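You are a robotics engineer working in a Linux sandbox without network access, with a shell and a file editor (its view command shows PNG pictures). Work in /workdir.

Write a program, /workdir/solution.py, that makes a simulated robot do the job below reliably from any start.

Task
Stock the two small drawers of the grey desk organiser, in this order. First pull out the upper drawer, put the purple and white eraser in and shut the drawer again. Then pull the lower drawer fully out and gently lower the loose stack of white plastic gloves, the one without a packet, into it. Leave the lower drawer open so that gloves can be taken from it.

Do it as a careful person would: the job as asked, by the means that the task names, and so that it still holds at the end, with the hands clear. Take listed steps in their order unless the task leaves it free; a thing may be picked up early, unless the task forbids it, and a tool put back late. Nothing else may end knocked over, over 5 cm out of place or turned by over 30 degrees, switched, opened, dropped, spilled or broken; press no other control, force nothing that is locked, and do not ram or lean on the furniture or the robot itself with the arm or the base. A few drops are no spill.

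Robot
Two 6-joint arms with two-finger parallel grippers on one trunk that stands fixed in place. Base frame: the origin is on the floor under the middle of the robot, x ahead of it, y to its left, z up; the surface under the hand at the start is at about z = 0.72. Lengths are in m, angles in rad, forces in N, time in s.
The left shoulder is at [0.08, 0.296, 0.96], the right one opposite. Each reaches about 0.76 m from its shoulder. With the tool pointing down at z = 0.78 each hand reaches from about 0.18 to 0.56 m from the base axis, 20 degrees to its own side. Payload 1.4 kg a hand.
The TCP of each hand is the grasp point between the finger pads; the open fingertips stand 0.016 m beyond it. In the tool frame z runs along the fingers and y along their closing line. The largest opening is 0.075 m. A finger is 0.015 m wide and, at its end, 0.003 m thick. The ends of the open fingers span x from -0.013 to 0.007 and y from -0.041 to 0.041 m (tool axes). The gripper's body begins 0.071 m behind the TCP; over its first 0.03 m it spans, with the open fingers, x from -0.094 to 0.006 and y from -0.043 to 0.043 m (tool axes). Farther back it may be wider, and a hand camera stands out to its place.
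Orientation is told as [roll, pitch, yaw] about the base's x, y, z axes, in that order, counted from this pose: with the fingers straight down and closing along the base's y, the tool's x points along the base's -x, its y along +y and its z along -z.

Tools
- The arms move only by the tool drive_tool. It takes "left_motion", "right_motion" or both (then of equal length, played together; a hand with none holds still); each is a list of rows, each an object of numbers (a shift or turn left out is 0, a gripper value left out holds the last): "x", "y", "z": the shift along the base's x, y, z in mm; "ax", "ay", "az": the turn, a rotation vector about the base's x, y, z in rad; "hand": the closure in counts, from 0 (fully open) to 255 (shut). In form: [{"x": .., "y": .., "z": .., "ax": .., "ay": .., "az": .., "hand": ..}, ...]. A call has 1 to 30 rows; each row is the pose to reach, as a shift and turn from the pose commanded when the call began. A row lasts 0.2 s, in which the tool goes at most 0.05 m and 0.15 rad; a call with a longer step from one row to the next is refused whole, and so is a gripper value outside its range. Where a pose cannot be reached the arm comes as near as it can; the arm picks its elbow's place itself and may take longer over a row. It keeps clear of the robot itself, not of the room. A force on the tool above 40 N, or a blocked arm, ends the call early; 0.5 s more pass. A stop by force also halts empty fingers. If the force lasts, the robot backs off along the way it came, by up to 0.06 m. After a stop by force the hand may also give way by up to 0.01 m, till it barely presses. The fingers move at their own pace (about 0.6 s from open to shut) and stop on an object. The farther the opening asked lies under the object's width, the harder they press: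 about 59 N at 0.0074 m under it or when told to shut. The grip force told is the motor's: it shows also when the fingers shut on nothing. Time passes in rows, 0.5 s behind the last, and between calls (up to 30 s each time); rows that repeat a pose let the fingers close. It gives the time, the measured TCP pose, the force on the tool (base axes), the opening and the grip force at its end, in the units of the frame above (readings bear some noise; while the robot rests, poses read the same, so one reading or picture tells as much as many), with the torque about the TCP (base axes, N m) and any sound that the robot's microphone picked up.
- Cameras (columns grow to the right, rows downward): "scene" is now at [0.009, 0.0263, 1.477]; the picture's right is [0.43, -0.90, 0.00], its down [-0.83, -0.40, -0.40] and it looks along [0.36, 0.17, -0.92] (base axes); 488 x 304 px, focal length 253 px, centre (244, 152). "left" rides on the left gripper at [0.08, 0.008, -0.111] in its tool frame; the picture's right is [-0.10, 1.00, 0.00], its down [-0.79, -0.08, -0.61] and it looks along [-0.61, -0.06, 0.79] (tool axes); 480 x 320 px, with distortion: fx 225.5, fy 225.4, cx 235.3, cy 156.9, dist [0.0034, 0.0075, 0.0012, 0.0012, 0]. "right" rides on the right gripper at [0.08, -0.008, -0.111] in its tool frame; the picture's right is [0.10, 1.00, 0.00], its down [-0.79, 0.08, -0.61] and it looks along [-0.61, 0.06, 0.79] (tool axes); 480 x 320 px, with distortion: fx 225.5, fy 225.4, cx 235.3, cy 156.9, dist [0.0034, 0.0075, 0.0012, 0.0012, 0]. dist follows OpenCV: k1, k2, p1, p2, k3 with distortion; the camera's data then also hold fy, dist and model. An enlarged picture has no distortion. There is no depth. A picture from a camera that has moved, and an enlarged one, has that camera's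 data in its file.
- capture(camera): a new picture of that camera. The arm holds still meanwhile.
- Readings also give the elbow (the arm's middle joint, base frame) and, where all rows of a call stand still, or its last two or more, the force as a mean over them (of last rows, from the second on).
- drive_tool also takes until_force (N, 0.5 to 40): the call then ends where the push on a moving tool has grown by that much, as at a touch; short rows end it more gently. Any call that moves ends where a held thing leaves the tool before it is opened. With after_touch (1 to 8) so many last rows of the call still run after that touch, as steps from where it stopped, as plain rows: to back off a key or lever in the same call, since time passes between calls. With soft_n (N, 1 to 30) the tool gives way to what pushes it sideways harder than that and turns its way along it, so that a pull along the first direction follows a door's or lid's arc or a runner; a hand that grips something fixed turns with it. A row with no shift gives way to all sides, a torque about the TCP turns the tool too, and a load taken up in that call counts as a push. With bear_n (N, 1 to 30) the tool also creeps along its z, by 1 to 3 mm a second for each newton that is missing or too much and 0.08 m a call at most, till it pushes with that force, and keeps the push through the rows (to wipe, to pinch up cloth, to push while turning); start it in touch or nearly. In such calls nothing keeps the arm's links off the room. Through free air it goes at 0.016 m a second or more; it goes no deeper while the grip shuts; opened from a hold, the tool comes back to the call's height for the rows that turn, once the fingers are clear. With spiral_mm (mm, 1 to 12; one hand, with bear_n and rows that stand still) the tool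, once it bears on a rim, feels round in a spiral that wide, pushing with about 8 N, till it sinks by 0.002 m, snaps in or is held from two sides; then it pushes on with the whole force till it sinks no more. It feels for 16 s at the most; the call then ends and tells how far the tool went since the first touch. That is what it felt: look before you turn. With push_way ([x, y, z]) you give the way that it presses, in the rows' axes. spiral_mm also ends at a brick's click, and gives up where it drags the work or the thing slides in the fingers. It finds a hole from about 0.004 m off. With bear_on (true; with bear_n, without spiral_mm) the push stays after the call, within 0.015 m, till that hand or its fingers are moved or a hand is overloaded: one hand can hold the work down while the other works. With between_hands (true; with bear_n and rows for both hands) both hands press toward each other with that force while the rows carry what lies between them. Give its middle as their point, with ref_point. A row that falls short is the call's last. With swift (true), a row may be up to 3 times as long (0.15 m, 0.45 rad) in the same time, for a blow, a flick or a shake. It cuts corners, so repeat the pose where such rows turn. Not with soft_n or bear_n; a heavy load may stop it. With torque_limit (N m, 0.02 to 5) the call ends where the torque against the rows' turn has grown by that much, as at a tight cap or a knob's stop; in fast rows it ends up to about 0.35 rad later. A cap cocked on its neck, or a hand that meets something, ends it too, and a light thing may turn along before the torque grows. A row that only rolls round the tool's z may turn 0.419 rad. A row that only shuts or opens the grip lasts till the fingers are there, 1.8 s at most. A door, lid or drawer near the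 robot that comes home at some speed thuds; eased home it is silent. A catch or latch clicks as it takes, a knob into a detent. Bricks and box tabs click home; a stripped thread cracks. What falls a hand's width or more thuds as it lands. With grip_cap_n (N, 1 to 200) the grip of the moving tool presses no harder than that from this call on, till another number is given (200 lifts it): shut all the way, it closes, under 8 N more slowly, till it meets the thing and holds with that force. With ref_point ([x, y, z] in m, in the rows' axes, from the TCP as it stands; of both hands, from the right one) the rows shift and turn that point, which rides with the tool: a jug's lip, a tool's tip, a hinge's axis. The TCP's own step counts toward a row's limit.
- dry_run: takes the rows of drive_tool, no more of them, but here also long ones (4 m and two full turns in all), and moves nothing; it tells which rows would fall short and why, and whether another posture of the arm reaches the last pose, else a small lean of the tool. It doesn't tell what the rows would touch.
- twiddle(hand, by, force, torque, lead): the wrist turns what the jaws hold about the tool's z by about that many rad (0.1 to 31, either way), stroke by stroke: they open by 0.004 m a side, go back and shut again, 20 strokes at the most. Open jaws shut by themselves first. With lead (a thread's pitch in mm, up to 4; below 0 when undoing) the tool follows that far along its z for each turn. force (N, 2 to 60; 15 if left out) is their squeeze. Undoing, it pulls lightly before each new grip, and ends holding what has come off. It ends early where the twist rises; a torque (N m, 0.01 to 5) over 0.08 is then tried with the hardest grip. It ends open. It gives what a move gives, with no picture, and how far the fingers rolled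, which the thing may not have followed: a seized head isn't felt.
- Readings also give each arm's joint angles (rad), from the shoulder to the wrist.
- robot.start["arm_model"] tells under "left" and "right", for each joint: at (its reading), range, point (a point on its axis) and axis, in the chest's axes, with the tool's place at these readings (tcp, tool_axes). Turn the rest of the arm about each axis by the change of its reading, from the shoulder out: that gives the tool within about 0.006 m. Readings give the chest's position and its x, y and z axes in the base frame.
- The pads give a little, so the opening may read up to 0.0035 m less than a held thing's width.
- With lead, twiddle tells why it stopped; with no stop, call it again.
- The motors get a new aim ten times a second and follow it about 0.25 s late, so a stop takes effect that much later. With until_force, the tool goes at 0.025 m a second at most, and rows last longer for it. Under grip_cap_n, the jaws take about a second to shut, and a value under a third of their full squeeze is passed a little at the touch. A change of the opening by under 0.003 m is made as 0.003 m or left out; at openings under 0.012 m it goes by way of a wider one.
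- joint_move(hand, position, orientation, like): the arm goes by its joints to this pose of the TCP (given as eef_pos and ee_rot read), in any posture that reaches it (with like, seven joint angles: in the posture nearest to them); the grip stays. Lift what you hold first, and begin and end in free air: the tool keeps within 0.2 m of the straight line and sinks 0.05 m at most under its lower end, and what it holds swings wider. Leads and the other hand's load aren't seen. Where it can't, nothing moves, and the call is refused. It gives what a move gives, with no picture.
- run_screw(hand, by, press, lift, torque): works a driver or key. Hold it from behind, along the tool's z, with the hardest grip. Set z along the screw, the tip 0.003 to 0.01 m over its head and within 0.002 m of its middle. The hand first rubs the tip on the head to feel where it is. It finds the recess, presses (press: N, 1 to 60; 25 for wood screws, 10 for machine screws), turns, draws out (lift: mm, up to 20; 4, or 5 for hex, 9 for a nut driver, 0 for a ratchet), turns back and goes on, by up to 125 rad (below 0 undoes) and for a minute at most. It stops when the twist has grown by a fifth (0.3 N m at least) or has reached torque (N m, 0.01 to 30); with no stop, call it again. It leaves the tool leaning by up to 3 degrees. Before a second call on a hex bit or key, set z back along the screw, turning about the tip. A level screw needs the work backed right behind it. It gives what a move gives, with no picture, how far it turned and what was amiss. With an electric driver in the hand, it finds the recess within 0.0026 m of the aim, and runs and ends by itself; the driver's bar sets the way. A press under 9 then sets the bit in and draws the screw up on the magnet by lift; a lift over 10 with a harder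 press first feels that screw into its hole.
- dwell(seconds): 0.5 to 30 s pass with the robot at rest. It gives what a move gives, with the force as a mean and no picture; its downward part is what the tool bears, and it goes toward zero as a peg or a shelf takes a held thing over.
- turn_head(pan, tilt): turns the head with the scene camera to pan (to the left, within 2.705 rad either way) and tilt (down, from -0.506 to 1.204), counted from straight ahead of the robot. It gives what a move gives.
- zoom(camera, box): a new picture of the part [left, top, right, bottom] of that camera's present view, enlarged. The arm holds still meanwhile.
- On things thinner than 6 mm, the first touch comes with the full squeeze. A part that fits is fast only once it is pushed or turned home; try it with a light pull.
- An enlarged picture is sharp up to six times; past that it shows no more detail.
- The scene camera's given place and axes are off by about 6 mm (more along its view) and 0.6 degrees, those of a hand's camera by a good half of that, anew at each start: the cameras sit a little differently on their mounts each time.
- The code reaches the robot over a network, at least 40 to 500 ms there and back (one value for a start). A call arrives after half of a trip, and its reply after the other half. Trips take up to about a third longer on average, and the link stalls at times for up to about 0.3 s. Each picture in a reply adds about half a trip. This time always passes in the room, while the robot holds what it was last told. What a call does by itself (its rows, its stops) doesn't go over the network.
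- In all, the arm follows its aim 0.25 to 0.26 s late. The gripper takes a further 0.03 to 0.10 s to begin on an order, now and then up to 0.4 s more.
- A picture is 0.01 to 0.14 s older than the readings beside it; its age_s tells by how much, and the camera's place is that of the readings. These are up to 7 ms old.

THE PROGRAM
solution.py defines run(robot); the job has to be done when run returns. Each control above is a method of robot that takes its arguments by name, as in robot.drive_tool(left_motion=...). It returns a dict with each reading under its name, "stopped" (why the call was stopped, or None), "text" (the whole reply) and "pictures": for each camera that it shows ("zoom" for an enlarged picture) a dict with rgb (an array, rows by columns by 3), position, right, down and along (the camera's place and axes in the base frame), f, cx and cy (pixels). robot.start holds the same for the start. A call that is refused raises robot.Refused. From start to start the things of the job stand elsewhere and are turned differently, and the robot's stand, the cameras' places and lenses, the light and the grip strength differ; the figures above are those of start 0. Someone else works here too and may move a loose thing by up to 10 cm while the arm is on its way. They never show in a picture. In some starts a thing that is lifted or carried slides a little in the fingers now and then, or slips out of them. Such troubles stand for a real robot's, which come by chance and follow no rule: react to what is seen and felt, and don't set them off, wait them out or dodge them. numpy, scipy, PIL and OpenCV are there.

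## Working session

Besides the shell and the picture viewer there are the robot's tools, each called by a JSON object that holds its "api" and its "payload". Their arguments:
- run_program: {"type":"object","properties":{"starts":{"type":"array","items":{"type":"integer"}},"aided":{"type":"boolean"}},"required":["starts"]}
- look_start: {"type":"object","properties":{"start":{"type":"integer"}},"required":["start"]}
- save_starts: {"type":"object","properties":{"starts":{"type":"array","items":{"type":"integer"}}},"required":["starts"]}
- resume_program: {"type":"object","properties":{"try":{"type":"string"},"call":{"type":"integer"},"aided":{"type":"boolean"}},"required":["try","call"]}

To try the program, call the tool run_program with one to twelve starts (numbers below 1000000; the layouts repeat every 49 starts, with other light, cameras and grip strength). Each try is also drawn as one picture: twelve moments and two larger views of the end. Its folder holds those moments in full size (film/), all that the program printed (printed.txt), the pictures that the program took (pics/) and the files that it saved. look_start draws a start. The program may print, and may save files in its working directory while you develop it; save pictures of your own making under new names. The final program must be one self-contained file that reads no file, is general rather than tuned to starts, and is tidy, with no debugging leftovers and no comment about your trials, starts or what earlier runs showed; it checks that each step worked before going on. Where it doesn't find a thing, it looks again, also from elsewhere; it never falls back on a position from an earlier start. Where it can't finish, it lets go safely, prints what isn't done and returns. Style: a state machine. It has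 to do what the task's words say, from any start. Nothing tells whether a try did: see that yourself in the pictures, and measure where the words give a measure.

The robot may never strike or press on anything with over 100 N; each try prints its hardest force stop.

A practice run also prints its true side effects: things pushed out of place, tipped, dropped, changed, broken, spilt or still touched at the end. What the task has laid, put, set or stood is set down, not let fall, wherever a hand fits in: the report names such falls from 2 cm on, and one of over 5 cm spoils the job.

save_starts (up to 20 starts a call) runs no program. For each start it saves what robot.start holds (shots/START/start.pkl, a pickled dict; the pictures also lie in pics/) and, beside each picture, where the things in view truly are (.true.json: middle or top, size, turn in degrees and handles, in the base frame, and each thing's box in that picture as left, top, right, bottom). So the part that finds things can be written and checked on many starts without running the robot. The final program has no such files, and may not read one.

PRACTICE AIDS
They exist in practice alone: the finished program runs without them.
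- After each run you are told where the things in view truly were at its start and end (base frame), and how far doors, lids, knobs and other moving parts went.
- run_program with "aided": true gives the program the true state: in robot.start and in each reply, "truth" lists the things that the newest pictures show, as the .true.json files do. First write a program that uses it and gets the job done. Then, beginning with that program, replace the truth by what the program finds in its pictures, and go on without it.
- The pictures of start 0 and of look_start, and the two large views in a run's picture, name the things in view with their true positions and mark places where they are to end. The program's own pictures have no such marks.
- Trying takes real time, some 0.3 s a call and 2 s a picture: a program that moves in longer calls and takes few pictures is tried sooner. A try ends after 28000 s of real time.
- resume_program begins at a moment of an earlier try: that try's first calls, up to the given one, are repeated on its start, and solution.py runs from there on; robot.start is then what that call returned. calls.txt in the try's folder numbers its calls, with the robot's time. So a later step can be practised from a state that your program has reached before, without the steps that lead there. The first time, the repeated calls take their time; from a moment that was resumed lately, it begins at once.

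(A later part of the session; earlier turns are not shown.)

```bash
cd /workdir; cat src/g_job.py
```

```text
# ---------------------------------------------------------------------------------------------
# The job
# ---------------------------------------------------------------------------------------------

UPPER_OUT = 135 * MM            # how far the upper drawer is drawn for the eraser
SHUT_WITHIN = 2 * MM
OPEN_WITHIN = 6 * MM
TRAVEL_Z = TABLE_Z + 150 * MM   # fingertips clear of the organiser
GLOVES_HANG = 110 * MM          # how far the stack hangs down from its middle
STACK_THICKNESS = 7.5 * MM      # between the fingers, with all its layers
LIP_OPENING = 15 * MM
LIP_GRIP, ERASER_GRIP, GLOVES_GRIP, GLOVES_PRESS = 20, 25, 30, 14      # N

# Parts of the hand camera's picture: round the fingertips, and round a drawer's front.
FINGERS_BOX, FRONT_BOX = (120, 60, 360, 220), (75, 0, 405, 220)

RIGHT_REST = pose((0.27, -0.29, 1.03), TOOL_DOWN)
LEFT_REST = pose((0.21, 0.56, 1.02), from_above(55 * DEG, 12 * DEG))
# Where the left hand waits and how the head is turned for a look over the table.
LOOKOUTS = [(LEFT_REST, 0.35, 1.0), (pose((0.3, 0.12, 1.0), from_above(20 * DEG, 10 * DEG)), 0.8, 1.1)]
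# The parts of the table that the head's camera enlarges: x, y and half their size.
TABLE_PARTS = [(0.52, 0.2, 0.27), (0.35, 0.45, 0.2), (0.6, 0.45, 0.2), (0.42, -0.05, 0.25)]
# Where the hand's camera searches, in the organiser's frame: x, y and the way it faces.
SEARCH_PLACES = [(-0.22, 0.2, -40), (-0.1, 0.2, 0), (-0.22, 0.3, 30), (-0.27, -0.05, -40)]


class State(Enum):
    """Each state is carried out by the method of Job that bears its name."""
    PREPARE = "making room"
    SURVEY = "looking over the table"
    CHOOSE = "choosing the next step"
    OPEN_UPPER = "pulling out the upper drawer"
    FETCH_ERASER = "picking up the eraser"
    DRAG_ERASER = "drawing the eraser nearer"
    MOVE_ERASER = "moving the eraser clear of the organiser"
    STOW_ERASER = "putting the eraser in"
    SHUT_UPPER = "shutting the upper drawer"
    OPEN_LOWER = "pulling out the lower drawer"
    FETCH_GLOVES = "picking up the gloves"
    STOW_GLOVES = "lowering the gloves in"
    CHECK_GLOVES = "checking the gloves"
    RETAKE_GLOVES = "taking the gloves up again"
    RECOVER = "backing off"
    DONE = "done"


# How often a state may be entered; each pull at a drawer shifts the light organiser a little.
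MOST_VISITS = {**dict.fromkeys(State, 12), State.CHOOSE: 80, State.RECOVER: 30,
               State.OPEN_UPPER: 6, State.OPEN_LOWER: 5, State.RETAKE_GLOVES: 4}


def square(centre, half):
    return np.asarray(centre) + np.array(list(product((-half, half), (-half, half), (0,))))


class Job:
    def __init__(self, robot):
        self.robot = robot
        self.arm, self.other_arm = Arm(robot, "left"), Arm(robot, "right")
        self.visits = Counter()
        self.organiser = None
        self.outs = {UPPER: 0.0, LOWER: 0.0}
        self.unsure = set()         # drawers that may have moved since they were measured
        self.eye_measured = False
        self.eraser = self.gloves = self.grasp = None
        self.sheets, self.packets = [], []
        self.eraser_lowered = self.eraser_in = False
        self.gloves_taken = self.gloves_lowered = self.gloves_in = False

    def run(self):
        state = State.PREPARE
        while state is not State.DONE:
            self.visits[state] += 1
            if self.visits[state] > MOST_VISITS[state]:
                self.give_up()
                return
            try:
                state = getattr(self, state.name.lower())()
            except (Trouble, self.robot.Refused) as trouble:
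                print(f"Trouble while {state.value}: {trouble}.")
                state = State.RECOVER
        print("Done: the eraser is in the shut upper drawer and the gloves are in the open lower one.")

    # --- Seeing ------------------------------------------------------------------------------

    def at(self, x, y, z):
        return apply(self.organiser, (x, y, z))

    def floor_of(self, drawer):
        return DRAWER_RISE[drawer] + DRAWER_FLOOR_Z

    def planner(self, outs=None):
        return Planner(self.arm, self.organiser, outs or self.outs)

    def hand_in_view(self):
        return placed(hand_faces(self.arm.opening, self.grasp is not None), inverse(self.arm.eye))

    def sight(self, view, loose=()):
        """Learns from a picture of the organiser where the hand is and how far drawers are out."""
        local = view.at(inverse(self.organiser) @ view.pose)
        fit = locate_organiser(local, self.outs, self.hand_in_view(), loose, self.arm.doubt)
        tool = self.organiser @ fit.camera @ inverse(self.arm.eye)
        credible = (12 if fit.score > FAIR_FIT else 4) * self.arm.doubt
        if fit.score < POOR_FIT or self.arm.distance_to(tool) > credible:
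            raise Trouble("the organiser isn't seen as expected")
        self.arm.correct(tool)
        self.outs = dict(fit.outs)
        return view.at(tool @ self.arm.eye)

    def table_in(self, view, by_hand):
        """The part of a view that shows the table, or what lies on it."""
        local = view.at(inverse(self.organiser) @ view.pose)
        faces = organiser_faces(self.outs) + (placed(self.hand_in_view(), local.pose) if by_hand else [])
        hidden = grown(draw(faces, local, 1).part != TABLE, 3)
        if not by_hand:
            hidden |= self.arm.hides(view) | self.other_arm.hides(view)
        return ~hidden

    def in_upper_drawer(self, eraser):
        x, y, z = apply(inverse(self.organiser), eraser.pose[:3, 3])
        return -self.outs[UPPER] < x < 20 * MM and abs(y) < DRAWER_INNER_Y and z > DRAWER_RISE[UPPER]

    def erasers_in(self, view):
        """What looks like the eraser, the likeliest first; the upper drawer hides the table under it."""
        found = [eraser for eraser in find_erasers(view, TABLE_Z + self.floor_of(UPPER))
                 if self.in_upper_drawer(eraser)] + find_erasers(view, TABLE_Z)
        return sorted((eraser for eraser in found if eraser.misfit < 3),
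                      key=lambda eraser: (not self.in_upper_drawer(eraser), eraser.misfit))

    def eraser_in_view(self, view):
        return next(iter(self.erasers_in(view)), None)

    def gloves_in_view(self, view, by_hand):
        """The white thing on the table that is most like the gloves; the packet bears print."""
        sheets = find_sheets(view, self.table_in(view, by_hand), 25e-4)
        if not by_hand:
            self.sheets += sheets
            self.packets += [sheet.centre for sheet in sheets if sheet.printed > 0.03 and sheet.area > 100e-4]
        plain = [sheet for sheet in sheets if sheet.printed < 0.01 and sheet.cut < 0.6
                 and np.ptp(sheet.points, axis=0).max() < 0.35 and self.arm.within_span(sheet.centre)
                 and all(norm(sheet.centre - packet) > 0.13 for packet in self.packets)]
        return max(plain, key=lambda sheet: sheet.area * (1 - sheet.cut), default=None)

    def place_organiser(self, view):
        """Finds the organiser from the head; gives the move that fits the head's views to its known place."""
        found, score = find_organiser(view, self.outs)
        if score < POOR_FIT:
            return np.eye(4)
        if self.organiser is None or (score > FAIR_FIT
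                                      and norm(found[:3, 3] - self.organiser[:3, 3]) > 35 * MM):
            self.organiser = found
            self.arm.forget_flaws()
        return self.organiser @ inverse(found)

    def look_from_head(self, pan, tilt):
        """Finds the organiser and then, beside it, the thing that is to go in next."""
        def enlarge(x, y, half):
            box = whole.box_round(square((x, y, TABLE_Z), half))
            return View.of(self.robot.zoom(camera="scene", box=box)["pictures"]["zoom"])

        def corrected(view):
            return view.at(correction @ view.pose)

        self.robot.turn_head(pan=pan, tilt=tilt)
        whole = View.of(self.robot.capture(camera="scene")["pictures"]["scene"])
        first = enlarge(*TABLE_PARTS[0])
        correction = self.place_organiser(first)
        if self.organiser is None:
            return
        for part in TABLE_PARTS:
            view = corrected(first if part is TABLE_PARTS[0] else enlarge(*part))
            self.gloves = self.gloves or self.gloves_in_view(view, by_hand=False)
            for likely in [] if self.eraser_in else self.erasers_in(view)[:3]:
                if self.eraser is None:
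                    self.eraser = self.eraser_in_view(corrected(enlarge(*likely.pose[:2, 3], 0.07)))
            if self.next_thing():
                return

    def look_from_hand(self, x, y, yaw):
        self.hover(self.at(x, y, 0.2), (5, 15, 25), MAX_OPENING, yaw * DEG)
        view = self.arm.look()
        if self.eraser_in:
            self.gloves = self.gloves_in_view(view, by_hand=True)
        else:
            self.eraser = self.eraser_in_view(view)

    def next_thing(self):
        return self.gloves if self.eraser_in else self.eraser

    def view_drawers(self):
        """Looks at the whole of both drawers from above and before them, and measures them."""
        self.hover(self.at(-0.19, 0, 0.17), (20, 30, 10), MAX_OPENING)
        corners = list(product((-0.2, 0.05), (-0.13, 0.1), (0, 0.11)))
        view = self.arm.look(self.arm.box_round(apply(self.organiser, corners)))
        local = view.at(inverse(self.organiser) @ view.pose)
        for drawer in self.unsure:
            self.outs = max((align_organiser(local, {**self.outs, drawer: out}, self.hand_in_view(), [drawer],
                                             ROUGH_TO_FINE[:2]) for out in np.linspace(0, STROKE, 11)),
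                            key=lambda fit: fit.score).outs
        upper = self.outs[UPPER]
        view = self.sight(view, [UPPER, LOWER])
        if UPPER not in self.unsure and abs(self.outs[UPPER] - upper) < 10 * MM:
            self.outs[UPPER] = upper    # it was measured better from the front
        self.unsure.clear()
        return view

    def measure_eye(self):
        """Finds how the hand's camera truly sits, from the open fingers against the light."""
        for x, tilt in ((-0.15, 35), (-0.12, 45)):
            self.hover(self.at(x, 0, 0.215), [tilt], MAX_OPENING)
            fit = align_fingers(self.arm.look(FINGERS_BOX).at(self.arm.mount), self.arm.opening)
            if fit.score > 0.75:
                self.arm.eye = fit.camera
                self.sight(self.arm.look((60, 0, 420, 240)))
                self.eye_measured = True
                return
        raise Trouble("the fingers aren't seen clearly")

    # --- Moving ------------------------------------------------------------------------------

    def travel(self, target, opening=None, step=30 * MM):
        """Goes to the target straight if that is clear, else over the organiser."""
        start = self.arm.tool
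        if self.organiser is not None and not self.way_is_clear(start, target):
            above = [shifted(tool, Z * max(0, TRAVEL_Z - apply(tool, TIP)[2])) for tool in (start, target)]
            if opening is not None and self.arm.distance_to(above[0]) > 5 * MM:
                self.arm.go(above[0], step=step)
            self.arm.go(*above, target, opening=opening, step=step)
        else:
            self.arm.go(target, opening=opening, step=step)

    def way_is_clear(self, start, target):
        way = self.arm.line(start, target, 15 * MM)
        return (min(lowest(tool, MAX_OPENING) for tool in way) > TABLE_Z + 35 * MM
                and self.planner().clear(way, MAX_OPENING, (50 if self.grasp else 22) * MM))

    def hover(self, point, tilts, opening=None, yaw=0.0, short=0.0):
        """Brings the fingertips to the point, or that short of it, at the first of the tilts in reach."""
        tools = [tip_at(point, from_above(heading(self.organiser) + yaw, tilt * DEG)) @ pose(-short * Z)
                 for tilt in tilts]
        self.travel(next(filter(self.arm.reaches, tools), tools[0]), opening)

    def advance(self, point, step=3 * MM):
        """Takes the fingertips to the point without turning the hand."""
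        self.arm.shift(point - self.arm.tip, step)

    def face_drawer(self, drawer, height, opening, goal):
        """Brings the fingertips close before a drawer's front, at that height on it."""
        def spot(out, gap):
            return self.at(-out - gap, 0, DRAWER_RISE[drawer] + height)

        flat, steep = (from_the_front(heading(self.organiser), pitch * DEG) for pitch in (26, 30))
        ends = [spot(min(self.outs[drawer], goal), 0), spot(self.outs[drawer], 50 * MM), spot(goal, 30 * MM)]
        axes = flat if self.arm.reaches(*(tip_at(end, flat) for end in ends), margin=0.04) else steep
        loose = [drawer] if self.outs[drawer] > SHUT_WITHIN else []
        self.travel(tip_at(spot(self.outs[drawer], 50 * MM), axes), opening)
        self.sight(self.arm.look(FRONT_BOX), loose)
        self.arm.go(tip_at(spot(self.outs[drawer], 27 * MM), axes), step=6 * MM)
        self.sight(self.arm.look(FRONT_BOX), loose)
        self.advance(spot(self.outs[drawer], 14 * MM))

    def slide(self, drawer, travel):
        """Moves the drawer that is held or touched that far outward, and measures where it got."""
        self.unsure.add(drawer)
        before = self.arm.tip
        self.arm.shift(self.organiser[:3, 0] * -travel, 8 * MM)
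        self.outs[drawer] = min(STROKE, self.outs[drawer] + (before - self.arm.tip) @ self.organiser[:3, 0])
        self.sight(self.arm.look(FRONT_BOX), [drawer])
        self.unsure.remove(drawer)

    def leave_drawer(self, drawer):
        self.unsure.add(drawer)
        self.arm.shift(-30 * MM * self.arm.tool[:3, 2], 8 * MM)
        self.sight(self.arm.look(FRONT_BOX), [drawer])
        self.unsure.remove(drawer)

    def pull(self, drawer, goal):
        """Pinches the lip of a drawer and draws it out."""
        height = LIP_Z + 1.5 * MM
        self.face_drawer(drawer, height, LIP_OPENING, goal)
        reach = LIP_OPENING / 2 * -self.arm.tool[2, 2]
        self.advance(self.at(-self.outs[drawer] - reach - 0.5 * MM, 0, DRAWER_RISE[drawer] + height))
        if not 2 * MM < self.arm.grip(LIP_GRIP) < 8 * MM:
            raise Trouble("the fingers missed the lip")
        self.sight(self.arm.look(FRONT_BOX))
        for _ in range(3):
            if self.outs[drawer] < goal - 3.5 * MM:
                self.slide(drawer, min(75 * MM, goal - self.outs[drawer]) + 5 * MM)
            if self.arm.opening < 1.5 * MM:
                self.unsure.add(drawer)
                raise Trouble("the lip slipped from the fingers")
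        self.arm.release(LIP_OPENING)
        self.leave_drawer(drawer)

    def plan_grasp(self):
        """The best grasp of the eraser as the drawers stand, or None."""
        planner = self.planner()
        return planner.grasp(self.eraser, 14 * MM, limit=12) or planner.grasp(self.eraser, 8 * MM)

    def plan_set_down(self, spots, outs):
        """The tool's pose that sets the eraser down on the first of the spots that will do, or None."""
        planner = self.planner(outs)
        tools = (planner.set_down(self.eraser, self.grasp, spots, margin) for margin in (11 * MM, 6 * MM))
        return next((tool for tool in tools if tool is not None), None)

    def let_go(self, opening):
        self.arm.release(opening)
        self.grasp = None

    # --- States ------------------------------------------------------------------------------

    def prepare(self):
        self.other_arm.go(RIGHT_REST)
        return State.SURVEY

    def survey(self):
        """Looks for the next thing from the head and, where that fails, from the hand."""
        self.eraser, self.gloves, self.sheets = None, None, []
        for rest, pan, tilt in LOOKOUTS:
            if not self.next_thing():
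                self.travel(rest)
                self.look_from_head(pan, tilt)
        if self.organiser is None:
            raise Trouble("the organiser isn't found")
        if not self.eye_measured:
            self.measure_eye()
        for place in SEARCH_PLACES:
            if not self.next_thing():
                self.look_from_hand(*place)
        return State.CHOOSE

    def upper_is_open(self):
        return self.outs[UPPER] > UPPER_OUT - 12 * MM

    def choose(self):
        upper_is_shut = self.outs[UPPER] < SHUT_WITHIN
        if not self.eraser_in:
            return self.choose_for_eraser(upper_is_shut)
        if not upper_is_shut:
            return State.SHUT_UPPER
        if self.outs[LOWER] < STROKE - OPEN_WITHIN:
            return State.OPEN_LOWER
        if not self.gloves_in:
            return State.SURVEY if self.gloves is None else State.FETCH_GLOVES
        self.travel(LEFT_REST)
        return State.DONE

    def choose_for_eraser(self, upper_is_shut):
        """The drawer is opened first, unless it would then hide the eraser or bar the way to it."""
        if self.eraser is None:
            self.eraser_in = self.eraser_lowered    # let go in the drawer, and nowhere on the table
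            return State.SURVEY if upper_is_shut else State.SHUT_UPPER
        if self.upper_is_open():
            if self.plan_grasp():
                return State.FETCH_ERASER
            self.eraser_in = self.in_upper_drawer(self.eraser)
            return State.SHUT_UPPER
        if self.in_upper_drawer(self.eraser) or self.planner({**self.outs, UPPER: STROKE}).grasp(
                self.eraser, 14 * MM, limit=16):
            return State.OPEN_UPPER
        return State.FETCH_ERASER if upper_is_shut else State.SHUT_UPPER

    def open_upper(self):
        self.pull(UPPER, UPPER_OUT)
        return State.CHOOSE

    def approach_eraser(self, grasp):
        """Comes down to the eraser, aiming anew by two looks; gives the tool's pose on it."""
        tool = grasp.tool
        self.travel(lookout(tool), max(grasp.opening, 40 * MM))
        for half, height in ((0.14, 28 * MM), (0.07, 7 * MM)):
            expected = self.eraser.pose
            box = self.arm.box_round(square(expected[:3, 3], half))
            self.eraser = self.eraser_in_view(self.arm.look(box))
            if self.eraser is None:
                raise Trouble("the eraser is no longer where it was")
            shift = self.eraser.pose[:3, 3] - expected[:3, 3]
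            turn = (heading(self.eraser.pose) - heading(expected) + np.pi / 2) % np.pi - np.pi / 2
            if norm(shift) > 16 * MM or abs(turn) > 12 * DEG:
                self.arm.go(lookout(tool))
                return None
            tool = flat_pose(*self.eraser.pose[:3, 3], turn) @ pose(-expected[:3, 3]) @ tool
            self.arm.go(shifted(tool, height * Z), step=height / 2, opening=grasp.opening)
        self.arm.touch_down()
        return tool

    def fetch_eraser(self):
        grasp = self.plan_grasp()
        if grasp is None:
            return State.DRAG_ERASER
        tool = self.approach_eraser(grasp)
        if tool is None:
            return State.CHOOSE
        width = self.arm.grip(ERASER_GRIP)
        sections = [section for section in ERASER_SECTIONS if abs(section[0] - width) < 3.5 * MM]
        if not sections:
            raise Trouble("the fingers missed the eraser")
        self.eraser = self.eraser._replace(width=sections[0][0], height=sections[0][1])
        self.grasp, self.eraser_lowered = grasp._replace(tool=tool), False
        self.arm.shift(30 * MM * Z, 10 * MM)
        return self.carry_on()

    def drag_eraser(self):
        """Where the fingers can't get round the eraser, their tips draw it into the open."""
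        drag = self.free_spots()[0] - self.eraser.pose[:3, 3]
        drag *= min(1, 120 * MM / norm(drag))
        planner = self.planner()
        grasp = planner.touch(self.eraser, drag, 10 * MM) or planner.touch(self.eraser, drag, 3 * MM)
        if grasp is None:
            raise Trouble("the eraser lies out of reach")
        if self.approach_eraser(grasp) is None:
            return State.CHOOSE
        start = shifted(self.arm.tool, -4 * MM * Z)
        self.arm.go(start, shifted(start, drag), step=6 * MM)
        self.arm.shift(60 * MM * Z, 15 * MM)
        return State.SURVEY

    def free_spots(self):
        """Places on the table beside the drawers' way that are clear of the gloves and the packet."""
        spots = [self.at(x, y, 0) for y in (0.17, 0.22, 0.12) for x in (-0.2, -0.14, -0.26)]
        return sorted(spots, key=lambda spot: any(np.linalg.norm(sheet.points - spot, axis=1).min() < 70 * MM
                                                  for sheet in self.sheets))

    def carry_on(self):
        if self.eraser_in:
            return State.STOW_GLOVES
        return State.STOW_ERASER if self.upper_is_open() else State.MOVE_ERASER

    def move_eraser(self):
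        tool = self.plan_set_down(self.free_spots(), {**self.outs, UPPER: STROKE})
        if tool is None:
            raise Trouble("there is no room to set the eraser down")
        self.travel(shifted(tool, 40 * MM * Z), step=20 * MM)
        self.arm.go(shifted(tool, 10 * MM * Z), step=10 * MM)
        self.arm.touch_down()
        self.let_go(self.eraser.width + 12 * MM)
        self.arm.shift(60 * MM * Z, 15 * MM)
        return State.SURVEY

    def stow_eraser(self):
        spots = [self.at(share * -self.outs[UPPER], 0, self.floor_of(UPPER)) for share in (0.55, 0.61, 0.48)]
        tool = self.plan_set_down(spots, self.outs)
        if tool is None:
            return State.MOVE_ERASER
        self.travel(shifted(tool, 75 * MM * Z), step=20 * MM)
        self.sight(self.arm.look())
        if not self.arm.reaches(tool):
            return State.STOW_ERASER
        self.arm.go(shifted(tool, 25 * MM * Z), step=10 * MM)
        self.advance(apply(tool, TIP) + 2 * MM * Z, 4 * MM)
        self.let_go(self.eraser.width + 12 * MM)
        self.eraser_lowered = True
        self.arm.shift(75 * MM * Z, 15 * MM)
        seen = self.eraser_in_view(self.arm.look())
        if seen is None or not self.in_upper_drawer(seen):
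            raise Trouble("the eraser isn't seen in the drawer")
        self.eraser_in = True
        return State.CHOOSE

    def shut_upper(self):
        """Pushes the drawer home with the shut fingers, the last of the way slowly."""
        height = LIP_Z - 18 * MM
        self.face_drawer(UPPER, height, 0.0, 0.0)
        self.advance(self.at(-self.outs[UPPER] - 2 * MM, 0, DRAWER_RISE[UPPER] + height))
        if self.outs[UPPER] > 30 * MM:
            self.slide(UPPER, 16 * MM - self.outs[UPPER])
        self.unsure.add(UPPER)
        self.advance(self.at(1.5 * MM, 0, DRAWER_RISE[UPPER] + height), 0.8 * MM)
        self.outs[UPPER] = 0.0
        self.leave_drawer(UPPER)
        return State.CHOOSE if self.eraser_in else State.SURVEY

    def open_lower(self):
        self.pull(LOWER, STROKE)
        self.view_drawers()
        return State.CHOOSE

    def fetch_gloves(self):
        """Presses the open fingers on the stack, so that they gather all its layers."""
        for _ in range(3):
            self.hover(self.gloves.centre - 22 * MM * X, (20, 28, 10, 36), MAX_OPENING, short=140 * MM)
            self.gloves = self.gloves_in_view(self.arm.look(), by_hand=True)
            if self.gloves is None:
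                raise Trouble("the gloves are no longer where they were")
            if self.gloves.cut < 0.1:
                break
        grasp = self.planner().pinch(self.gloves.centre, self.gloves.yaw, (MAX_OPENING, 55 * MM), 8 * MM)
        if grasp is None:
            raise Trouble("the gloves lie out of reach")
        self.arm.go(lookout(grasp.tool), shifted(grasp.tool, 18 * MM * Z),
                    step=15 * MM, opening=grasp.opening)
        view = self.arm.look()
        table = self.table_in(view, by_hand=True)
        pixels = view.project(self.gloves.points)
        columns, rows = pixels[view.shows(pixels)].astype(int).T
        if white_on(view, table)[rows, columns].sum() < 0.7 * table[rows, columns].sum():
            raise Trouble("the gloves are no longer where they were")
        self.arm.touch_down()
        with suppress(Trouble), self.arm.pressing(GLOVES_PRESS):    # a stop only ends the press
            self.arm.grip(GLOVES_GRIP)
        return self.hold_gloves(grasp)

    def retake_gloves(self):
        """Takes the gloves by their folds in the drawer or, failing that, off its floor."""
        spot = self.at(-0.5 * self.outs[LOWER], 0, self.floor_of(LOWER))
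        grasp = self.planner().pinch(spot, heading(self.organiser), (45 * MM, 35 * MM), 6 * MM)
        if grasp is None:
            raise Trouble("the hand doesn't fit into the drawer")
        self.travel(shifted(grasp.tool, 70 * MM * Z), grasp.opening)
        self.arm.go(shifted(grasp.tool, 8 * MM * Z), step=8 * MM)
        if self.visits[State.RETAKE_GLOVES] > 1:
            self.arm.touch_down()
        self.arm.grip(GLOVES_GRIP)
        return self.hold_gloves(grasp._replace(offset=50 * MM))

    def hold_gloves(self, grasp):
        """A stack that is held by its top layers alone unfolds, and hangs down farther."""
        if not 2 * MM < self.arm.opening < 25 * MM:
            raise Trouble("the fingers missed the gloves")
        self.grasp = grasp._replace(offset=max(grasp.offset, 70 * MM * (self.arm.opening < STACK_THICKNESS)))
        self.gloves_taken, self.gloves_lowered = True, False
        return State.STOW_GLOVES

    def stow_gloves(self):
        carry_z = TABLE_Z + DRAWER_RIM_Z + GLOVES_HANG + self.grasp.offset + 40 * MM
        self.arm.shift((carry_z - self.arm.tip[2]) * Z, 15 * MM)
        if self.arm.opening < 1.5 * MM:
            raise Trouble("the gloves slipped from the fingers")
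        spot = self.at(-0.45 * self.outs[LOWER], 0, self.floor_of(LOWER) + 15 * MM)
        ways = [[tip_at(point, from_above(heading(self.organiser), tilt * DEG))
                 for point in (np.r_[spot[:2], carry_z], spot)] for tilt in (22, 28, 34)]
        above, inside = next((way for way in ways if self.arm.reaches(*way)), ways[-1])
        self.arm.go(above, step=15 * MM)
        self.arm.go(inside, step=7 * MM)
        self.let_go(30 * MM)
        self.gloves_lowered = True
        self.arm.shift(100 * MM * Z, 10 * MM)
        return State.CHECK_GLOVES

    def check_gloves(self):
        """The gloves' folds have to show in the drawer and nowhere round it; fallen ones are laid in anew."""
        view = self.view_drawers()
        inside, round_it = folds_at_lower_drawer(view.at(inverse(self.organiser) @ view.pose), self.outs,
                                                 self.hand_in_view())
        if inside < 0.08:
            return State.SURVEY
        self.gloves_in = self.gloves_lowered and round_it < 0.003
        return State.CHOOSE if self.gloves_in else State.RETAKE_GLOVES

    def recover(self):
        """Goes on with a thing that is still held; else frees the fingers and looks round anew."""
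        self.arm.note(self.robot.dwell(seconds=0.5))
        if self.grasp and self.arm.opening > (1.5 * MM if self.eraser_in else 7 * MM):
            return self.carry_on()
        self.grasp = None
        self.back_off()
        if self.gloves_taken:
            return State.CHECK_GLOVES
        if self.unsure:
            self.view_drawers()
        return State.SURVEY

    def back_off(self):
        level = -self.arm.tool[2, 2] < np.cos(46 * DEG)
        self.arm.release(max(self.arm.opening, LIP_OPENING if level else 34 * MM))
        if self.arm.tip[2] < TRAVEL_Z - 20 * MM:
            with suppress(Trouble):
                self.arm.shift(-25 * MM * self.arm.tool[:3, 2] if level else 40 * MM * Z, 10 * MM)

    def give_up(self):
        """Puts a held thing back where it was taken, draws the hand away and tells what is left."""
        with suppress(Trouble, self.robot.Refused):
            if self.grasp:
                self.travel(shifted(self.grasp.tool, 60 * MM * Z), step=15 * MM)
                self.arm.go(shifted(self.grasp.tool, 10 * MM * Z), step=8 * MM)
                self.arm.touch_down()
            self.back_off()
            self.travel(LEFT_REST)
        steps = {"the eraser is not in the upper drawer": self.eraser_in,
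                 "the upper drawer is not shut": self.outs[UPPER] < SHUT_WITHIN,
                 "the lower drawer is not fully out": self.outs[LOWER] > STROKE - OPEN_WITHIN,
                 "the gloves are not wholly in the lower drawer": self.gloves_in}
        left = [step for step, done in steps.items() if not done] or ["the hand is not drawn back"]
        print(f"Not done: {'; '.join(left)}.")


def run(robot):
    Job(robot).run()
```

```bash
cd /workdir; ls runs/035_start297 runs/035_start297/pics | head -80; cat runs/035_start297/printed.txt; head -60 runs/035_start297/trace.txt | cut -c1-220
```

```text
runs/035_start297:
calls.pkl
calls.txt
film
film.png
log.pkl
pics
printed.txt
solution.py
start.pkl
trace.txt

runs/035_start297/pics:
000_left.json
000_left.png
000_right.json
000_right.png
000_scene.json
000_scene.png
005_scene.json
005_scene.png
006_zoom.json
006_zoom.png
007_zoom.json
007_zoom.png
010_zoom.json
010_zoom.png
011_zoom.json
011_zoom.png
014_zoom.json
014_zoom.png
016_zoom.json
016_zoom.png
029_scene.json
029_scene.png
030_zoom.json
030_zoom.png
031_zoom.json
031_zoom.png
035_zoom.json
035_zoom.png
038_zoom.json
038_zoom.png
043_zoom.json
043_zoom.png
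045_zoom.json
045_zoom.png
048_zoom.json
048_zoom.png
051_zoom.json
051_zoom.png
055_zoom.json
055_zoom.png
057_zoom.json
057_zoom.png
065_zoom.json
065_zoom.png
071_zoom.json
071_zoom.png
077_zoom.json
077_zoom.png
080_zoom.json
080_zoom.png
085_zoom.json
085_zoom.png
089_zoom.json
089_zoom.png
093_zoom.json
093_zoom.png
095_zoom.json
095_zoom.png
100_zoom.json
100_zoom.png
102_zoom.json
102_zoom.png
105_zoom.json
105_zoom.png
108_zoom.json
108_zoom.png
113_zoom.json
Trouble while pulling out the upper drawer: the fingers missed the lip.
Done: the eraser is in the shut upper drawer and the gloves are in the open lower one.
== prepare call 0 t 0.0
== survey call 1 t 2.6
5   sheets [([-59, 404], 'a312 c0.00 p0.101'), ([-154, -201], 'a178 c0.00 p0.000')]
5 gloves ([-154.0, -201.0, 4.0], 4, 'a 178 cut 0.00')
5 erasers [([-112, 266, 0], -176, 22, 'mis 1.2')]
6 erasers [([-111, 266, 0], 177, 22, 'mis 1.3')]
9 fit 0.62 corr [-12.   7.   2.] 1.5° tip [-163.     6.9  215. ] outs [0. 0.] 1.3s
== open_upper call 9 t 13.5
11 fit 0.73 corr [ 0. -4. -1.] 0.5° tip [-45.8  -3.6 102.4] outs [0. 0.] 0.6s
13 fit 0.69 corr [-0. -1.  0.] 0.1° tip [-22.2  -0.3 107.1] outs [0. 0.] 0.6s
16 grip [ -0.7   1.  104.8] -> [ -1.4   1.1 102.6] w 0.6 tilt 65
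!! Trouble('the fingers missed the lip')
== recover call 16 t 29.8
18 release [ -1.4   1.1 102.6] -> [ -1.4   0.7 102.9] w 14.6 tilt 65
== survey call 19 t 34.2
24   sheets [([-73, 402], 'a312 c0.00 p0.101'), ([-157, -205], 'a178 c0.00 p0.000')]
24 gloves ([-157.0, -205.0, 4.0], 6, 'a 178 cut 0.00')
24 erasers [([-123, 262, 0], -175, 22, 'mis 1.2')]
25 erasers [([-122, 262, 0], 177, 22, 'mis 1.2')]
== open_upper call 25 t 44.8
28 fit 0.74 corr [-6.  0. -0.] 1.2° tip [-53.9  -0.8 103.2] outs [0. 0.] 0.9s
30 fit 0.71 corr [-1. -2. -0.] 0.1° tip [-25.6  -2.8 102. ] outs [0. 0.] 1.0s
33 grip [-5.4  0.1 96.6] -> [ -1.5   0.2 100.7] w 3.4 tilt 64
34 fit 0.73 corr [-3. -1. -0.] 0.7° tip [ -3.8  -0.4 100.4] outs [0. 0.] 0.9s
36 fit 0.67 corr [ 1. -0.  0.] 0.5° tip [-83.4  -1.1 100.3] outs [79.1  0. ] 2.3s
38 fit 0.65 corr [ 0. -1.  0.] 0.2° tip [-145.1   -1.2  100.3] outs [140.6   0. ] 1.8s
39 release [-145.1   -1.2  100.3] -> [-147.5   -1.6  100. ] w 15.1 tilt 63
41 fit 0.66 corr [ 0. -1.  0.] 0.0° tip [-174.3   -0.3  110.8] outs [140.8   0. ] 2.1s
== fetch_eraser call 41 t 81.1
43 erasers [([-136, 258, 0], 175, 22, 'mis 0.4')]
45 erasers [([-135, 256, 0], 174, 22, 'mis 0.3')]
47 touch_down [-138.2  252.9    7.2] -> [-138.2  253.1    5.4] w 43.1 tilt 21
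48 grip [-138.2  253.1    5.4] -> [-133.   257.     5.4] w 21.3 tilt 22
== stow_eraser call 49 t 101.0
51 fit 0.59 corr [ 0.  2. -2.] 1.3° tip [-74.3  -0.2 137.3] outs [140.8   0. ] 5.8s
54 release [-77.6   0.4  63.7] -> [-77.7   0.3  63.1] w 33.3 tilt 22
56 erasers [([-78, 0, 59], -180, 22, 'mis 0.4')]
== shut_upper call 56 t 121.0
60 fit 0.63 corr [-1. -1.  1.] 0.4° tip [-188.8   -0.4   83.1] outs [141.6   0. ] 2.1s
62 fit 0.63 corr [ 0. -1. -0.] 0.0° tip [-165.6   -1.4   84.6] outs [141.3   0. ] 2.1s
66 fit 0.60 corr [ 0. -1. -0.] 0.5° tip [-18.7   0.1  77.4] outs [14.6  0. ] 2.1s
69 fit 0.74 corr [-1.  2. -1.] 0.4° tip [-27.5   3.9  86.6] outs [-0.3  0. ] 1.0s
== open_lower call 69 t 157.0
72 fit 0.70 corr [-1. -1.  1.] 0.1° tip [-49.   -0.3  54.8] outs [-0.3  0. ] 0.8s
74 fit 0.67 corr [ 0. -2. -0.] 0.1° tip [-25.5  -1.7  53.7] outs [-0.3  0. ] 2.3s
77 grip [-6.2  1.6 47.1] -> [-3.4  1.2 50.2] w 4.2 tilt 60
78 fit 0.67 corr [-1.  0. -0.] 0.1° tip [-3.1  2.2 49.7] outs [-0.3  0. ] 2.3s
80 fit 0.64 corr [2. 1. 0.] 0.6° tip [-79.6   1.4  49.9] outs [-0.3 75.8] 3.6s
82 fit 0.62 corr [ 8. -1.  1.] 0.1° tip [-146.9    1.3   50. ] outs [ -0.3 142.8] 2.1s
83 release [-147.     1.3   50. ] -> [-147.9    1.2   50. ] w 14.6 tilt 60
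85 fit 0.65 corr [ 0. -0. -0.] 0.2° tip [-177.1    3.1   63. ] outs [ -0.3 142.6] 2.2s
89 fit 0.61 corr [-3. -2. -3.] 0.7° tip [-192.2   -2.1  167.5] outs [  3.1 145.2] 2.0s
== fetch_gloves call 89 t 205.4
91   sheets [([-151, -221], 'a182 c0.00 p0.000'), ([140, -624], 'a28 c0.12 p0.000')]
91 gloves ([-151.0, -221.0, 4.0], 6, 'a 182 cut 0.00')
94 touch_down [-149.4 -220.5   26.3] -> [-144.4 -223.4    8.2] w 75.0 tilt 22
96 grip [-145.9 -222.9    5.2] -> [-145.2 -223.2    5.2] w 10.1 tilt 22
== stow_gloves call 97 t 223.3
101 release [-65.7  -2.   23.6] -> [-65.9  -2.1  23.3] w 29.7 tilt 21
== check_gloves call 102 t 242.1
```

```bash
cd /workdir; cat src/e_arm.py; cat dev/rec.py dev/main.py; cat tmp/d4.py
```

```text
# ---------------------------------------------------------------------------------------------
# The arm
# ---------------------------------------------------------------------------------------------

# The flaws that part an arm's readings from the truth, with how large they may be and how much
# they change with the posture: six joint angles, the hand's shift and turn on the wrist, and the
# stand's shift and turn against the organiser.
FLAW_UNITS = np.repeat([DEG, MM, DEG, MM, DEG], [6, 3, 3, 3, 1])
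FLAW_SIZES = FLAW_UNITS * (0.8, 0.8, 0.8, 3, 1, 0.5, 5, 2, 9, 0.4, 0.4, 2.5, 10, 10, 2, 1.5)
FLAW_DRIFT = FLAW_UNITS * (0.3, 0.2, 0.2, 0.4, 0.4, 0.4, 0, 0, 0, 0, 0, 0, 2, 2, 1, 0.4)
NO_FLAWS = np.zeros(16)


def damped_step(jacobian, error):
    damping = (1e-6 + 0.3 * error @ error) * np.eye(6)
    return np.linalg.solve(jacobian.T @ jacobian + damping, jacobian.T @ error)


class Chain:
    """The kinematics of an arm's six turning joints."""

    def __init__(self, model, chest):
        self.joints = [i for i, (low, high) in enumerate(model["range"]) if high > low]
        self.home = np.array(model["at"])[self.joints]
        self.low, self.high = np.array(model["range"])[self.joints].T
        self.low[2] = 0.57      # short of the straight elbow, near which the arm sags and jerks
        self.points = apply(chest, model["point"])[self.joints]
        axes = np.array(model["axis"])[self.joints] @ chest[:3, :3].T
        self.axes = axes / np.linalg.norm(axes, axis=1, keepdims=True)
        self.crosses = [np.cross(np.eye(3), axis) for axis in self.axes]
        self.tool = chest @ pose(model["tcp"], rot(rotvec(np.array(model["tool_axes"]).T)))

    def unfold(self, angles):
        """The tool's pose, and a point on each joint's axis and that axis."""
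        frame, points, axes = np.eye(4), [], []
        for angle, point, axis, cross in zip(angles - self.home, self.points, self.axes, self.crosses):
            points.append(apply(frame, point))
            axes.append(frame[:3, :3] @ axis)
            turn = np.eye(3) + np.sin(angle) * cross + (1 - np.cos(angle)) * cross @ cross
            frame = frame @ pose(point - turn @ point, turn)
        return frame @ self.tool, np.array(points), np.array(axes)

    def jacobian(self, angles):
        tool, points, axes = self.unfold(angles)
        return tool, np.vstack([np.cross(axes, tool[:3, 3] - points).T, axes.T])

    def effects(self, angles):
        """The tool's pose, and how it moves with each flaw: of the joints, the hand, the stand."""
        tool, jacobian = self.jacobian(angles)
        stand = np.eye(6)[:, [0, 1, 2, 5]]
        stand[:2, 3] = 0.2 - tool[1, 3], tool[0, 3] - 0.6
        return tool, np.hstack([jacobian, np.kron(np.eye(2), tool[:3, :3]), stand])

    def forward(self, angles, flaws=NO_FLAWS):
        tool, effects = self.effects(angles)
        return moved(tool, effects @ flaws)

    def solve(self, target, seed, flaws=NO_FLAWS, margin=0.02):
        """The joint readings that come nearest to the target, and by how much they miss it."""
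        angles, weights = np.array(seed, float), np.array([1, 1, 1, 0.15, 0.15, 0.15])
        low, high = self.low + margin, self.high - margin
        for _ in range(40):
            tool, effects = self.effects(angles)
            error = between(moved(tool, effects @ flaws), target) * weights
            jacobian, before = effects[:, :6] * weights[:, None], angles
            step = damped_step(jacobian, error)
            at_limit = np.where(step < 0, angles <= low, angles >= high)
            if at_limit.any():
                step = damped_step(jacobian * ~at_limit, error)
            angles = np.clip(angles + step / max(1, norm(step) / 0.5), low, high)
            if norm(angles - before) < 1e-4:
                break
        return angles, norm(error)

    def clears_body(self, angles):
        """Whether the wrist and the hand stay off the block that carries the shoulders."""
        tool, points, _ = self.unfold(angles)
        (x, y, z), hand = points[3], apply(tool, hand_points(0.0))
        return ((x + 0.7 * (z - 0.89) > 0.205 or abs(y) > 0.45)
                and not ((hand[:, 0] < 0.18) & (np.abs(hand[:, 1]) < 0.43) & (hand[:, 2] < 0.89)).any())


def read_pose(reading, side):
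    turn = Rotation.from_euler("xyz", reading[side + "_ee_rot"]).as_matrix()
    return pose(reading[side + "_eef_pos"], turn @ TOOL_DOWN)


class Trouble(Exception):
    """A step did not go as it should."""


class Arm:
    """Moves a hand to true poses, in spite of the play and the bending of its joints."""

    PLAY = np.array([4, 10, 7.5, 7, 6, 6]) * 1e-3
    STIFFNESS = np.array([80, 80, 80, 10, 10, 10])      # N m a rad
    MOST_AHEAD = 85 * MM    # a command much farther from the tool counts as a blocked arm

    def __init__(self, robot, side):
        start = robot.start
        self.robot, self.side = robot, side
        self.chain = Chain(start["arm_model"][side], pose(start["chest position"]))
        self.forget_flaws()
        self.lead = np.zeros(6)     # commanded joint angles less the read ones
        self.note(start)
        self.corrected_at = self.angles
        self.lens = View.of(start["pictures"][side])
        self.mount = inverse(read_pose(start, side)) @ self.lens.pose
        self.eye = self.mount       # the camera in the tool frame: as told, and as measured

    def forget_flaws(self):
        self.flaws, self.covariance = NO_FLAWS, np.diag(FLAW_SIZES ** 2)

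    def note(self, reading):
        self.opening = reading[self.side + "_width"]
        seed = np.array(reading[self.side + "_joint angles"])[self.chain.joints]
        self.angles = self.chain.solve(read_pose(reading, self.side), seed, margin=-1)[0]

    @property
    def tool(self):
        return self.chain.forward(self.angles, self.flaws)

    @property
    def tip(self):
        return apply(self.tool, TIP)

    @property
    def doubt(self):
        """About how far off the tool's place may be."""
        effects = self.chain.effects(self.angles)[1][:3]
        return 3 * MM + np.sqrt(np.trace(effects @ self.covariance @ effects.T) / 3)

    def correct(self, seen):
        """Learns the flaws from the pose at which the tool is truly seen (a Kalman filter)."""
        tool, effects = self.chain.effects(self.angles)
        drift = min(1, 0.15 + norm(self.angles - self.corrected_at))
        prior = self.covariance + np.diag(FLAW_DRIFT ** 2) * drift
        noise = np.diag(np.repeat([0.2 * MM, 0.06 * DEG], 3) ** 2)
        gain = prior @ effects.T @ np.linalg.inv(effects @ prior @ effects.T + noise)
        self.flaws = self.flaws + gain @ (between(tool, seen) - effects @ self.flaws)
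        self.covariance, self.corrected_at = prior - gain @ effects @ prior, self.angles

    def distance_to(self, tool):
        return norm(apply(tool, TIP) - self.tip)

    def bearing(self, point):
        """The way from the shoulder to the point, seen from above."""
        x, y, _ = point - self.chain.points[0]
        return np.arctan2(y, x)

    def within_span(self, point):
        return norm(point - self.chain.points[0]) < 0.8

    def posture(self, tool, margin=0.02):
        return self.chain.solve(tool, [self.bearing(tool[:3, 3]), 0.8, 1.5, 0.7, 1.57, 0], self.flaws, margin)

    def reaches(self, *tools, margin=0.07):
        postures = (self.posture(tool, margin) for tool in tools)
        return all(miss < 0.3 * MM and self.chain.clears_body(angles) for angles, miss in postures)

    def hides(self, view):
        """The part of a view from afar that the arm may cover."""
        joints = [*self.chain.unfold(self.angles)[1], self.tip]
        mask = np.zeros(view.rgb.shape[:2], np.uint8)
        for point in np.concatenate([np.linspace(*link, 12) for link in zip(joints, joints[1:])]):
            depth = apply(inverse(view.pose), point)[2]
            if depth > 0.1:
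                cv2.circle(mask, tuple(map(int, view.project(point))), int(0.05 * view.f / depth), 1, -1)
        return mask > 0

    def look(self, box=None):
        """A picture from the hand's camera, with the camera's true pose as far as it is known."""
        box = box or (0, 0, *self.lens.rgb.shape[1::-1])
        view = View.of(self.robot.zoom(camera=self.side, box=list(box))["pictures"]["zoom"])
        angles = self.chain.solve(view.pose @ inverse(self.mount), self.angles, margin=-1)[0]
        self.lead = np.clip(self.lead + self.angles - angles, -self.PLAY, self.PLAY)
        self.angles = angles
        return view.at(self.tool @ self.eye)

    def box_round(self, points):
        return self.lens.at(self.tool @ self.eye).box_round(points)

    def send(self, changes, opening=None, **options):
        """One call of the drive."""
        rows = [dict(zip(("x", "y", "z", "ax", "ay", "az"), map(float, np.r_[change[:3] / MM, change[3:]])))
                for change in changes]
        if opening is not None:
            rows[0]["hand"] = int(round(255 * np.clip(1 - opening / MAX_OPENING, 0, 1)))
        reading = self.robot.drive_tool(**{self.side + "_motion": rows}, **options)
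        self.note(reading)
        if reading["stopped"]:
            self.lead = np.zeros(6)
            raise Trouble(reading["stopped"])

    def release(self, opening):
        self.send([np.zeros(6)] * 2, opening)

    def grip(self, force):
        self.send([np.zeros(6)] * 2, 0.0, grip_cap_n=force)
        return self.opening

    def touch_down(self):
        """Lowers the fingertips until they bear lightly on what is under them."""
        for _ in range(3):
            before = self.tip
            self.send([np.zeros(6)] * 8, bear_n=2, push_way=[0, 0, -1])
            self.lead = -self.PLAY * np.sign(self.chain.jacobian(self.angles)[1][2])
            if before[2] - self.tip[2] < 20 * MM:
                return
        raise Trouble("the fingertips found no table")

    @contextmanager
    def pressing(self, force):
        """Presses straight down: each joint is driven ahead by as much as that makes it yield."""
        tool, jacobian = self.chain.jacobian(self.angles)
        change = between(tool, self.chain.forward(self.angles - force * jacobian[2] / self.STIFFNESS))
        shares = np.linspace(0.25, 1, 4)[:, None] * min(1, self.MOST_AHEAD / norm(change[:3]))
        self.send(shares * change)
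        yield
        self.send(shares * -change)

    def follow(self, targets, opening=None):
        """Leads the tool through the poses, a row for each, with each joint driven past its play."""
        postures = [self.angles]
        for target in targets:
            wanted = self.chain.solve(target, postures[-1], self.flaws, 0.035)[0]
            change = between(self.chain.forward(postures[-1]), self.chain.forward(wanted))
            count = int(max(norm(change[:3]) / 0.035, norm(change[3:]) / 0.085)) + 1
            postures += list(np.linspace(postures[-1], wanted, count + 1)[1:])
        for first in range(1, len(postures), 30):
            angles, lead, changes = self.angles, self.lead, []
            origin = self.chain.forward(angles + lead)
            for wanted in postures[first:first + 30]:
                angles, lead = wanted, np.clip(lead + 6 * (wanted - angles), -self.PLAY, self.PLAY)
                changes.append(between(origin, self.chain.forward(angles + lead)))
            self.send(changes, opening)
            self.lead = np.clip(angles + lead - self.angles, -self.PLAY, self.PLAY)
            if np.abs(angles - self.angles).max() > 0.1:
                raise Trouble("the arm fell short")

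    def line(self, start, end, step):
        """Poses on a straight line; the tool turns the way its joints allow, and eases in."""
        first, last = self.posture(start)[0], self.posture(end)[0]
        change = between(start, end)
        count = int(max(norm(change[:3]) / step, norm(last - first) / 0.1, norm(change[3:]) / 0.08)) + 1
        shares = np.r_[np.arange(1, count), count - 0.4, count - 0.1, count] / count
        if norm(change[3:]) < 0.3:
            return [moved(start, change * share) for share in shares]
        return [pose(start[:3, 3] + change[:3] * share,
                     self.chain.forward(first + (last - first) * share, self.flaws)[:3, :3])
                for share in shares]

    def go(self, *targets, step=30 * MM, opening=None):
        """Moves straight from pose to pose, by that step a row."""
        corners = [self.tool, *targets]
        self.follow([row for leg in zip(corners, corners[1:]) for row in self.line(*leg, step)], opening)

    def shift(self, shift, step=30 * MM):
        self.go(shifted(self.tool, shift), step=step)


import pickle as _pickle, traceback as _tb
np.set_printoptions(precision=1, suppress=True, linewidth=200)
class Recorder:
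    def __init__(s, robot):
        s._r=robot; s.start=robot.start; s.Refused=robot.Refused; s.log=[]; s.last=robot.start; s.n=0; s.truth=robot.start.get('truth'); s.label=''; s.calls=[]; s.note=print
    def __getattr__(s, name):
        f=getattr(s._r,name)
        def call(**kw):
            r=f(**kw); s.n+=1
            s.calls.append((name,kw,{a:b for a,b in r.items() if a not in('pictures','truth','text')}))
            if r.get('truth'): s.truth=r['truth']
            if 'left_eef_pos' in r: s.last=r
            for k,p in (r.get('pictures') or {}).items():
                s.log.append(dict(tag='%d%s'%(s.n,s.label),pic=p,camera=kw.get('camera'),state={a:b for a,b in s.last.items() if a not in('pictures','truth','arm_model')},truth=r.get('truth')))
            extra={k:v for k,v in r.items() if not k.startswith(('left_','right_','chest','head','text','truth','pictures','time','stopped','taken','stops so far','left joints allow','right joints allow')) and 'has an f' not in k}
            if (extra or r.get('stopped')) and name!='dry_run': s.note('  call',s.n,name,r.get('stopped'),str(extra)[:200])
            return r
        return call
    def thing(s,name):
        for t in s.truth or []:
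            if t['name'].startswith(name): return t
    def save(s):
        _pickle.dump(s.log,open('log.pkl','wb')); _pickle.dump(s.calls,open('calls.pkl','wb')); _pickle.dump(dict(s.start),open('start.pkl','wb'))
def run(robot):
    rec=Recorder(robot)
    try: main(rec)
    except Exception: print(_tb.format_exc()[-900:])
    finally: rec.save()
import os,time as _time
def main(robot):
    global locate_organiser
    job=Job(robot); F=open('trace.txt','w')
    def note(*a): print(*a,file=F,flush=True)
    robot.note=note
    def tipO(): return (apply(inverse(job.organiser),job.arm.tip)/MM) if job.organiser is not None else None
    for st in State:
        n=st.name.lower()
        if hasattr(job,n):
            def wrap(f=getattr(job,n),n=n):
                def g():
                    robot.label=' '+n
                    if n!='choose': note('==',n,'call',robot.n,'t',robot.last['time'])
                    try: return f()
                    except Exception as e: note('!!',repr(e)); raise
                return g
            setattr(job,n,wrap())
    lo=locate_organiser
    def fit(view,outs,hand,loose,doubt):
        t0=_time.process_time(); f=lo(view,outs,hand,loose,doubt); t=job.organiser@f.camera@inverse(job.arm.eye); d=between(job.arm.tool,t)
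        robot.log[-1].update(fit=f._replace(outs=dict(f.outs))._asdict(),eye=job.arm.eye,guess=view.pose,outs0=dict(outs),loose=loose,opening=job.arm.opening,holding=job.grasp is not None,doubt=doubt)
        u,l=robot.thing('upper org'),robot.thing('lower org')
        note(robot.n,'fit %.2f'%f.score,'corr',np.round((apply(t,TIP)-job.arm.tip)/MM),'%.1f°'%(norm(d[3:])/DEG),'tip',apply(f.camera@inverse(job.arm.eye),TIP)/MM,'outs',np.array([f.outs[UPPER],f.outs[LOWER]])/MM,*([u.get('now'),l.get('now')] if u and l else []),'%.1fs'%(_time.process_time()-t0))
        return f
    locate_organiser=fit
    ei=job.erasers_in
    def er(view,*a):
        r=ei(view,*a); robot.log[-1].update(view=view.pose,erasers=[x._asdict() for x in r],O=job.organiser,outs=dict(job.outs))
        note(robot.n,'erasers',[(list(np.round(apply(inverse(job.organiser),x.pose[:3,3])/MM).astype(int).tolist()),round(heading(x.pose)/DEG),round(x.width/MM),'mis %.1f'%(x.misfit)) for x in r]); return r
    job.erasers_in=er
    gi=job.gloves_in_view
    def gl(view,by_hand):
        r=gi(view,by_hand); robot.log[-1].update(view=view.pose,O=job.organiser,outs=dict(job.outs),eye=job.arm.eye,opening=job.arm.opening)
        note(robot.n,'gloves',r and (np.round(apply(inverse(job.organiser),r.centre)/MM).tolist(),round(r.yaw/DEG),'a %d cut %.2f'%(r.area*1e4,r.cut))); return r
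    job.gloves_in_view=gl
    global folds_at_lower_drawer, find_sheets
    fs=find_sheets
    def find_sheets(*a):
        r=fs(*a); note(robot.n,'  sheets',[((apply(inverse(job.organiser),x.centre)[:2]/MM).round().astype(int).tolist(),'a%d c%.2f p%.3f'%(x.area*1e4,x.cut,x.printed)) for x in r]); return r
    fo=folds_at_lower_drawer
    def folds_at_lower_drawer(*a):
        r=fo(*a); note(robot.n,'folds %.3f %.3f'%tuple(r)); return r
    for n in ('grip','touch_down','release'):
        def wrap(f=getattr(job.arm,n),n=n):
            def g(*a):
                t=tipO(); r=f(*a); note(robot.n,n,t,'->',tipO(),'w %.1f'%(job.arm.opening/MM),'tilt %d'%(np.arccos(-job.arm.tool[2,2])/DEG)); return r
            return g
        setattr(job.arm,n,wrap())
    if 'tweak' in globals(): tweak(job,robot,note)
    job.run()
import sys,pickle,numpy as np
np.set_printoptions(precision=3, suppress=True, linewidth=220)
C=pickle.load(open(sys.argv[1]+'/calls.pkl','rb'))
for i,(n,kw,r) in enumerate(C,1):
    if int(sys.argv[2])<=i<=int(sys.argv[3]):
        rows=kw.get('left_motion')
        print(i,n,r.get('time'),len(rows) if rows else '', np.array(r.get('left_eef_pos',[])),np.array(r.get('left_ee_rot',[])),'F',r.get('left_wrist_force'),'q',r.get('left_joint angles'),{k:v for k,v in r.items() if 'heard' in k})
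        if rows and len(sys.argv)>4:
            for w in rows: print('      ',np.array([w[k] for k in ('x','y','z','ax','ay','az')]),w.get('hand',''))
```

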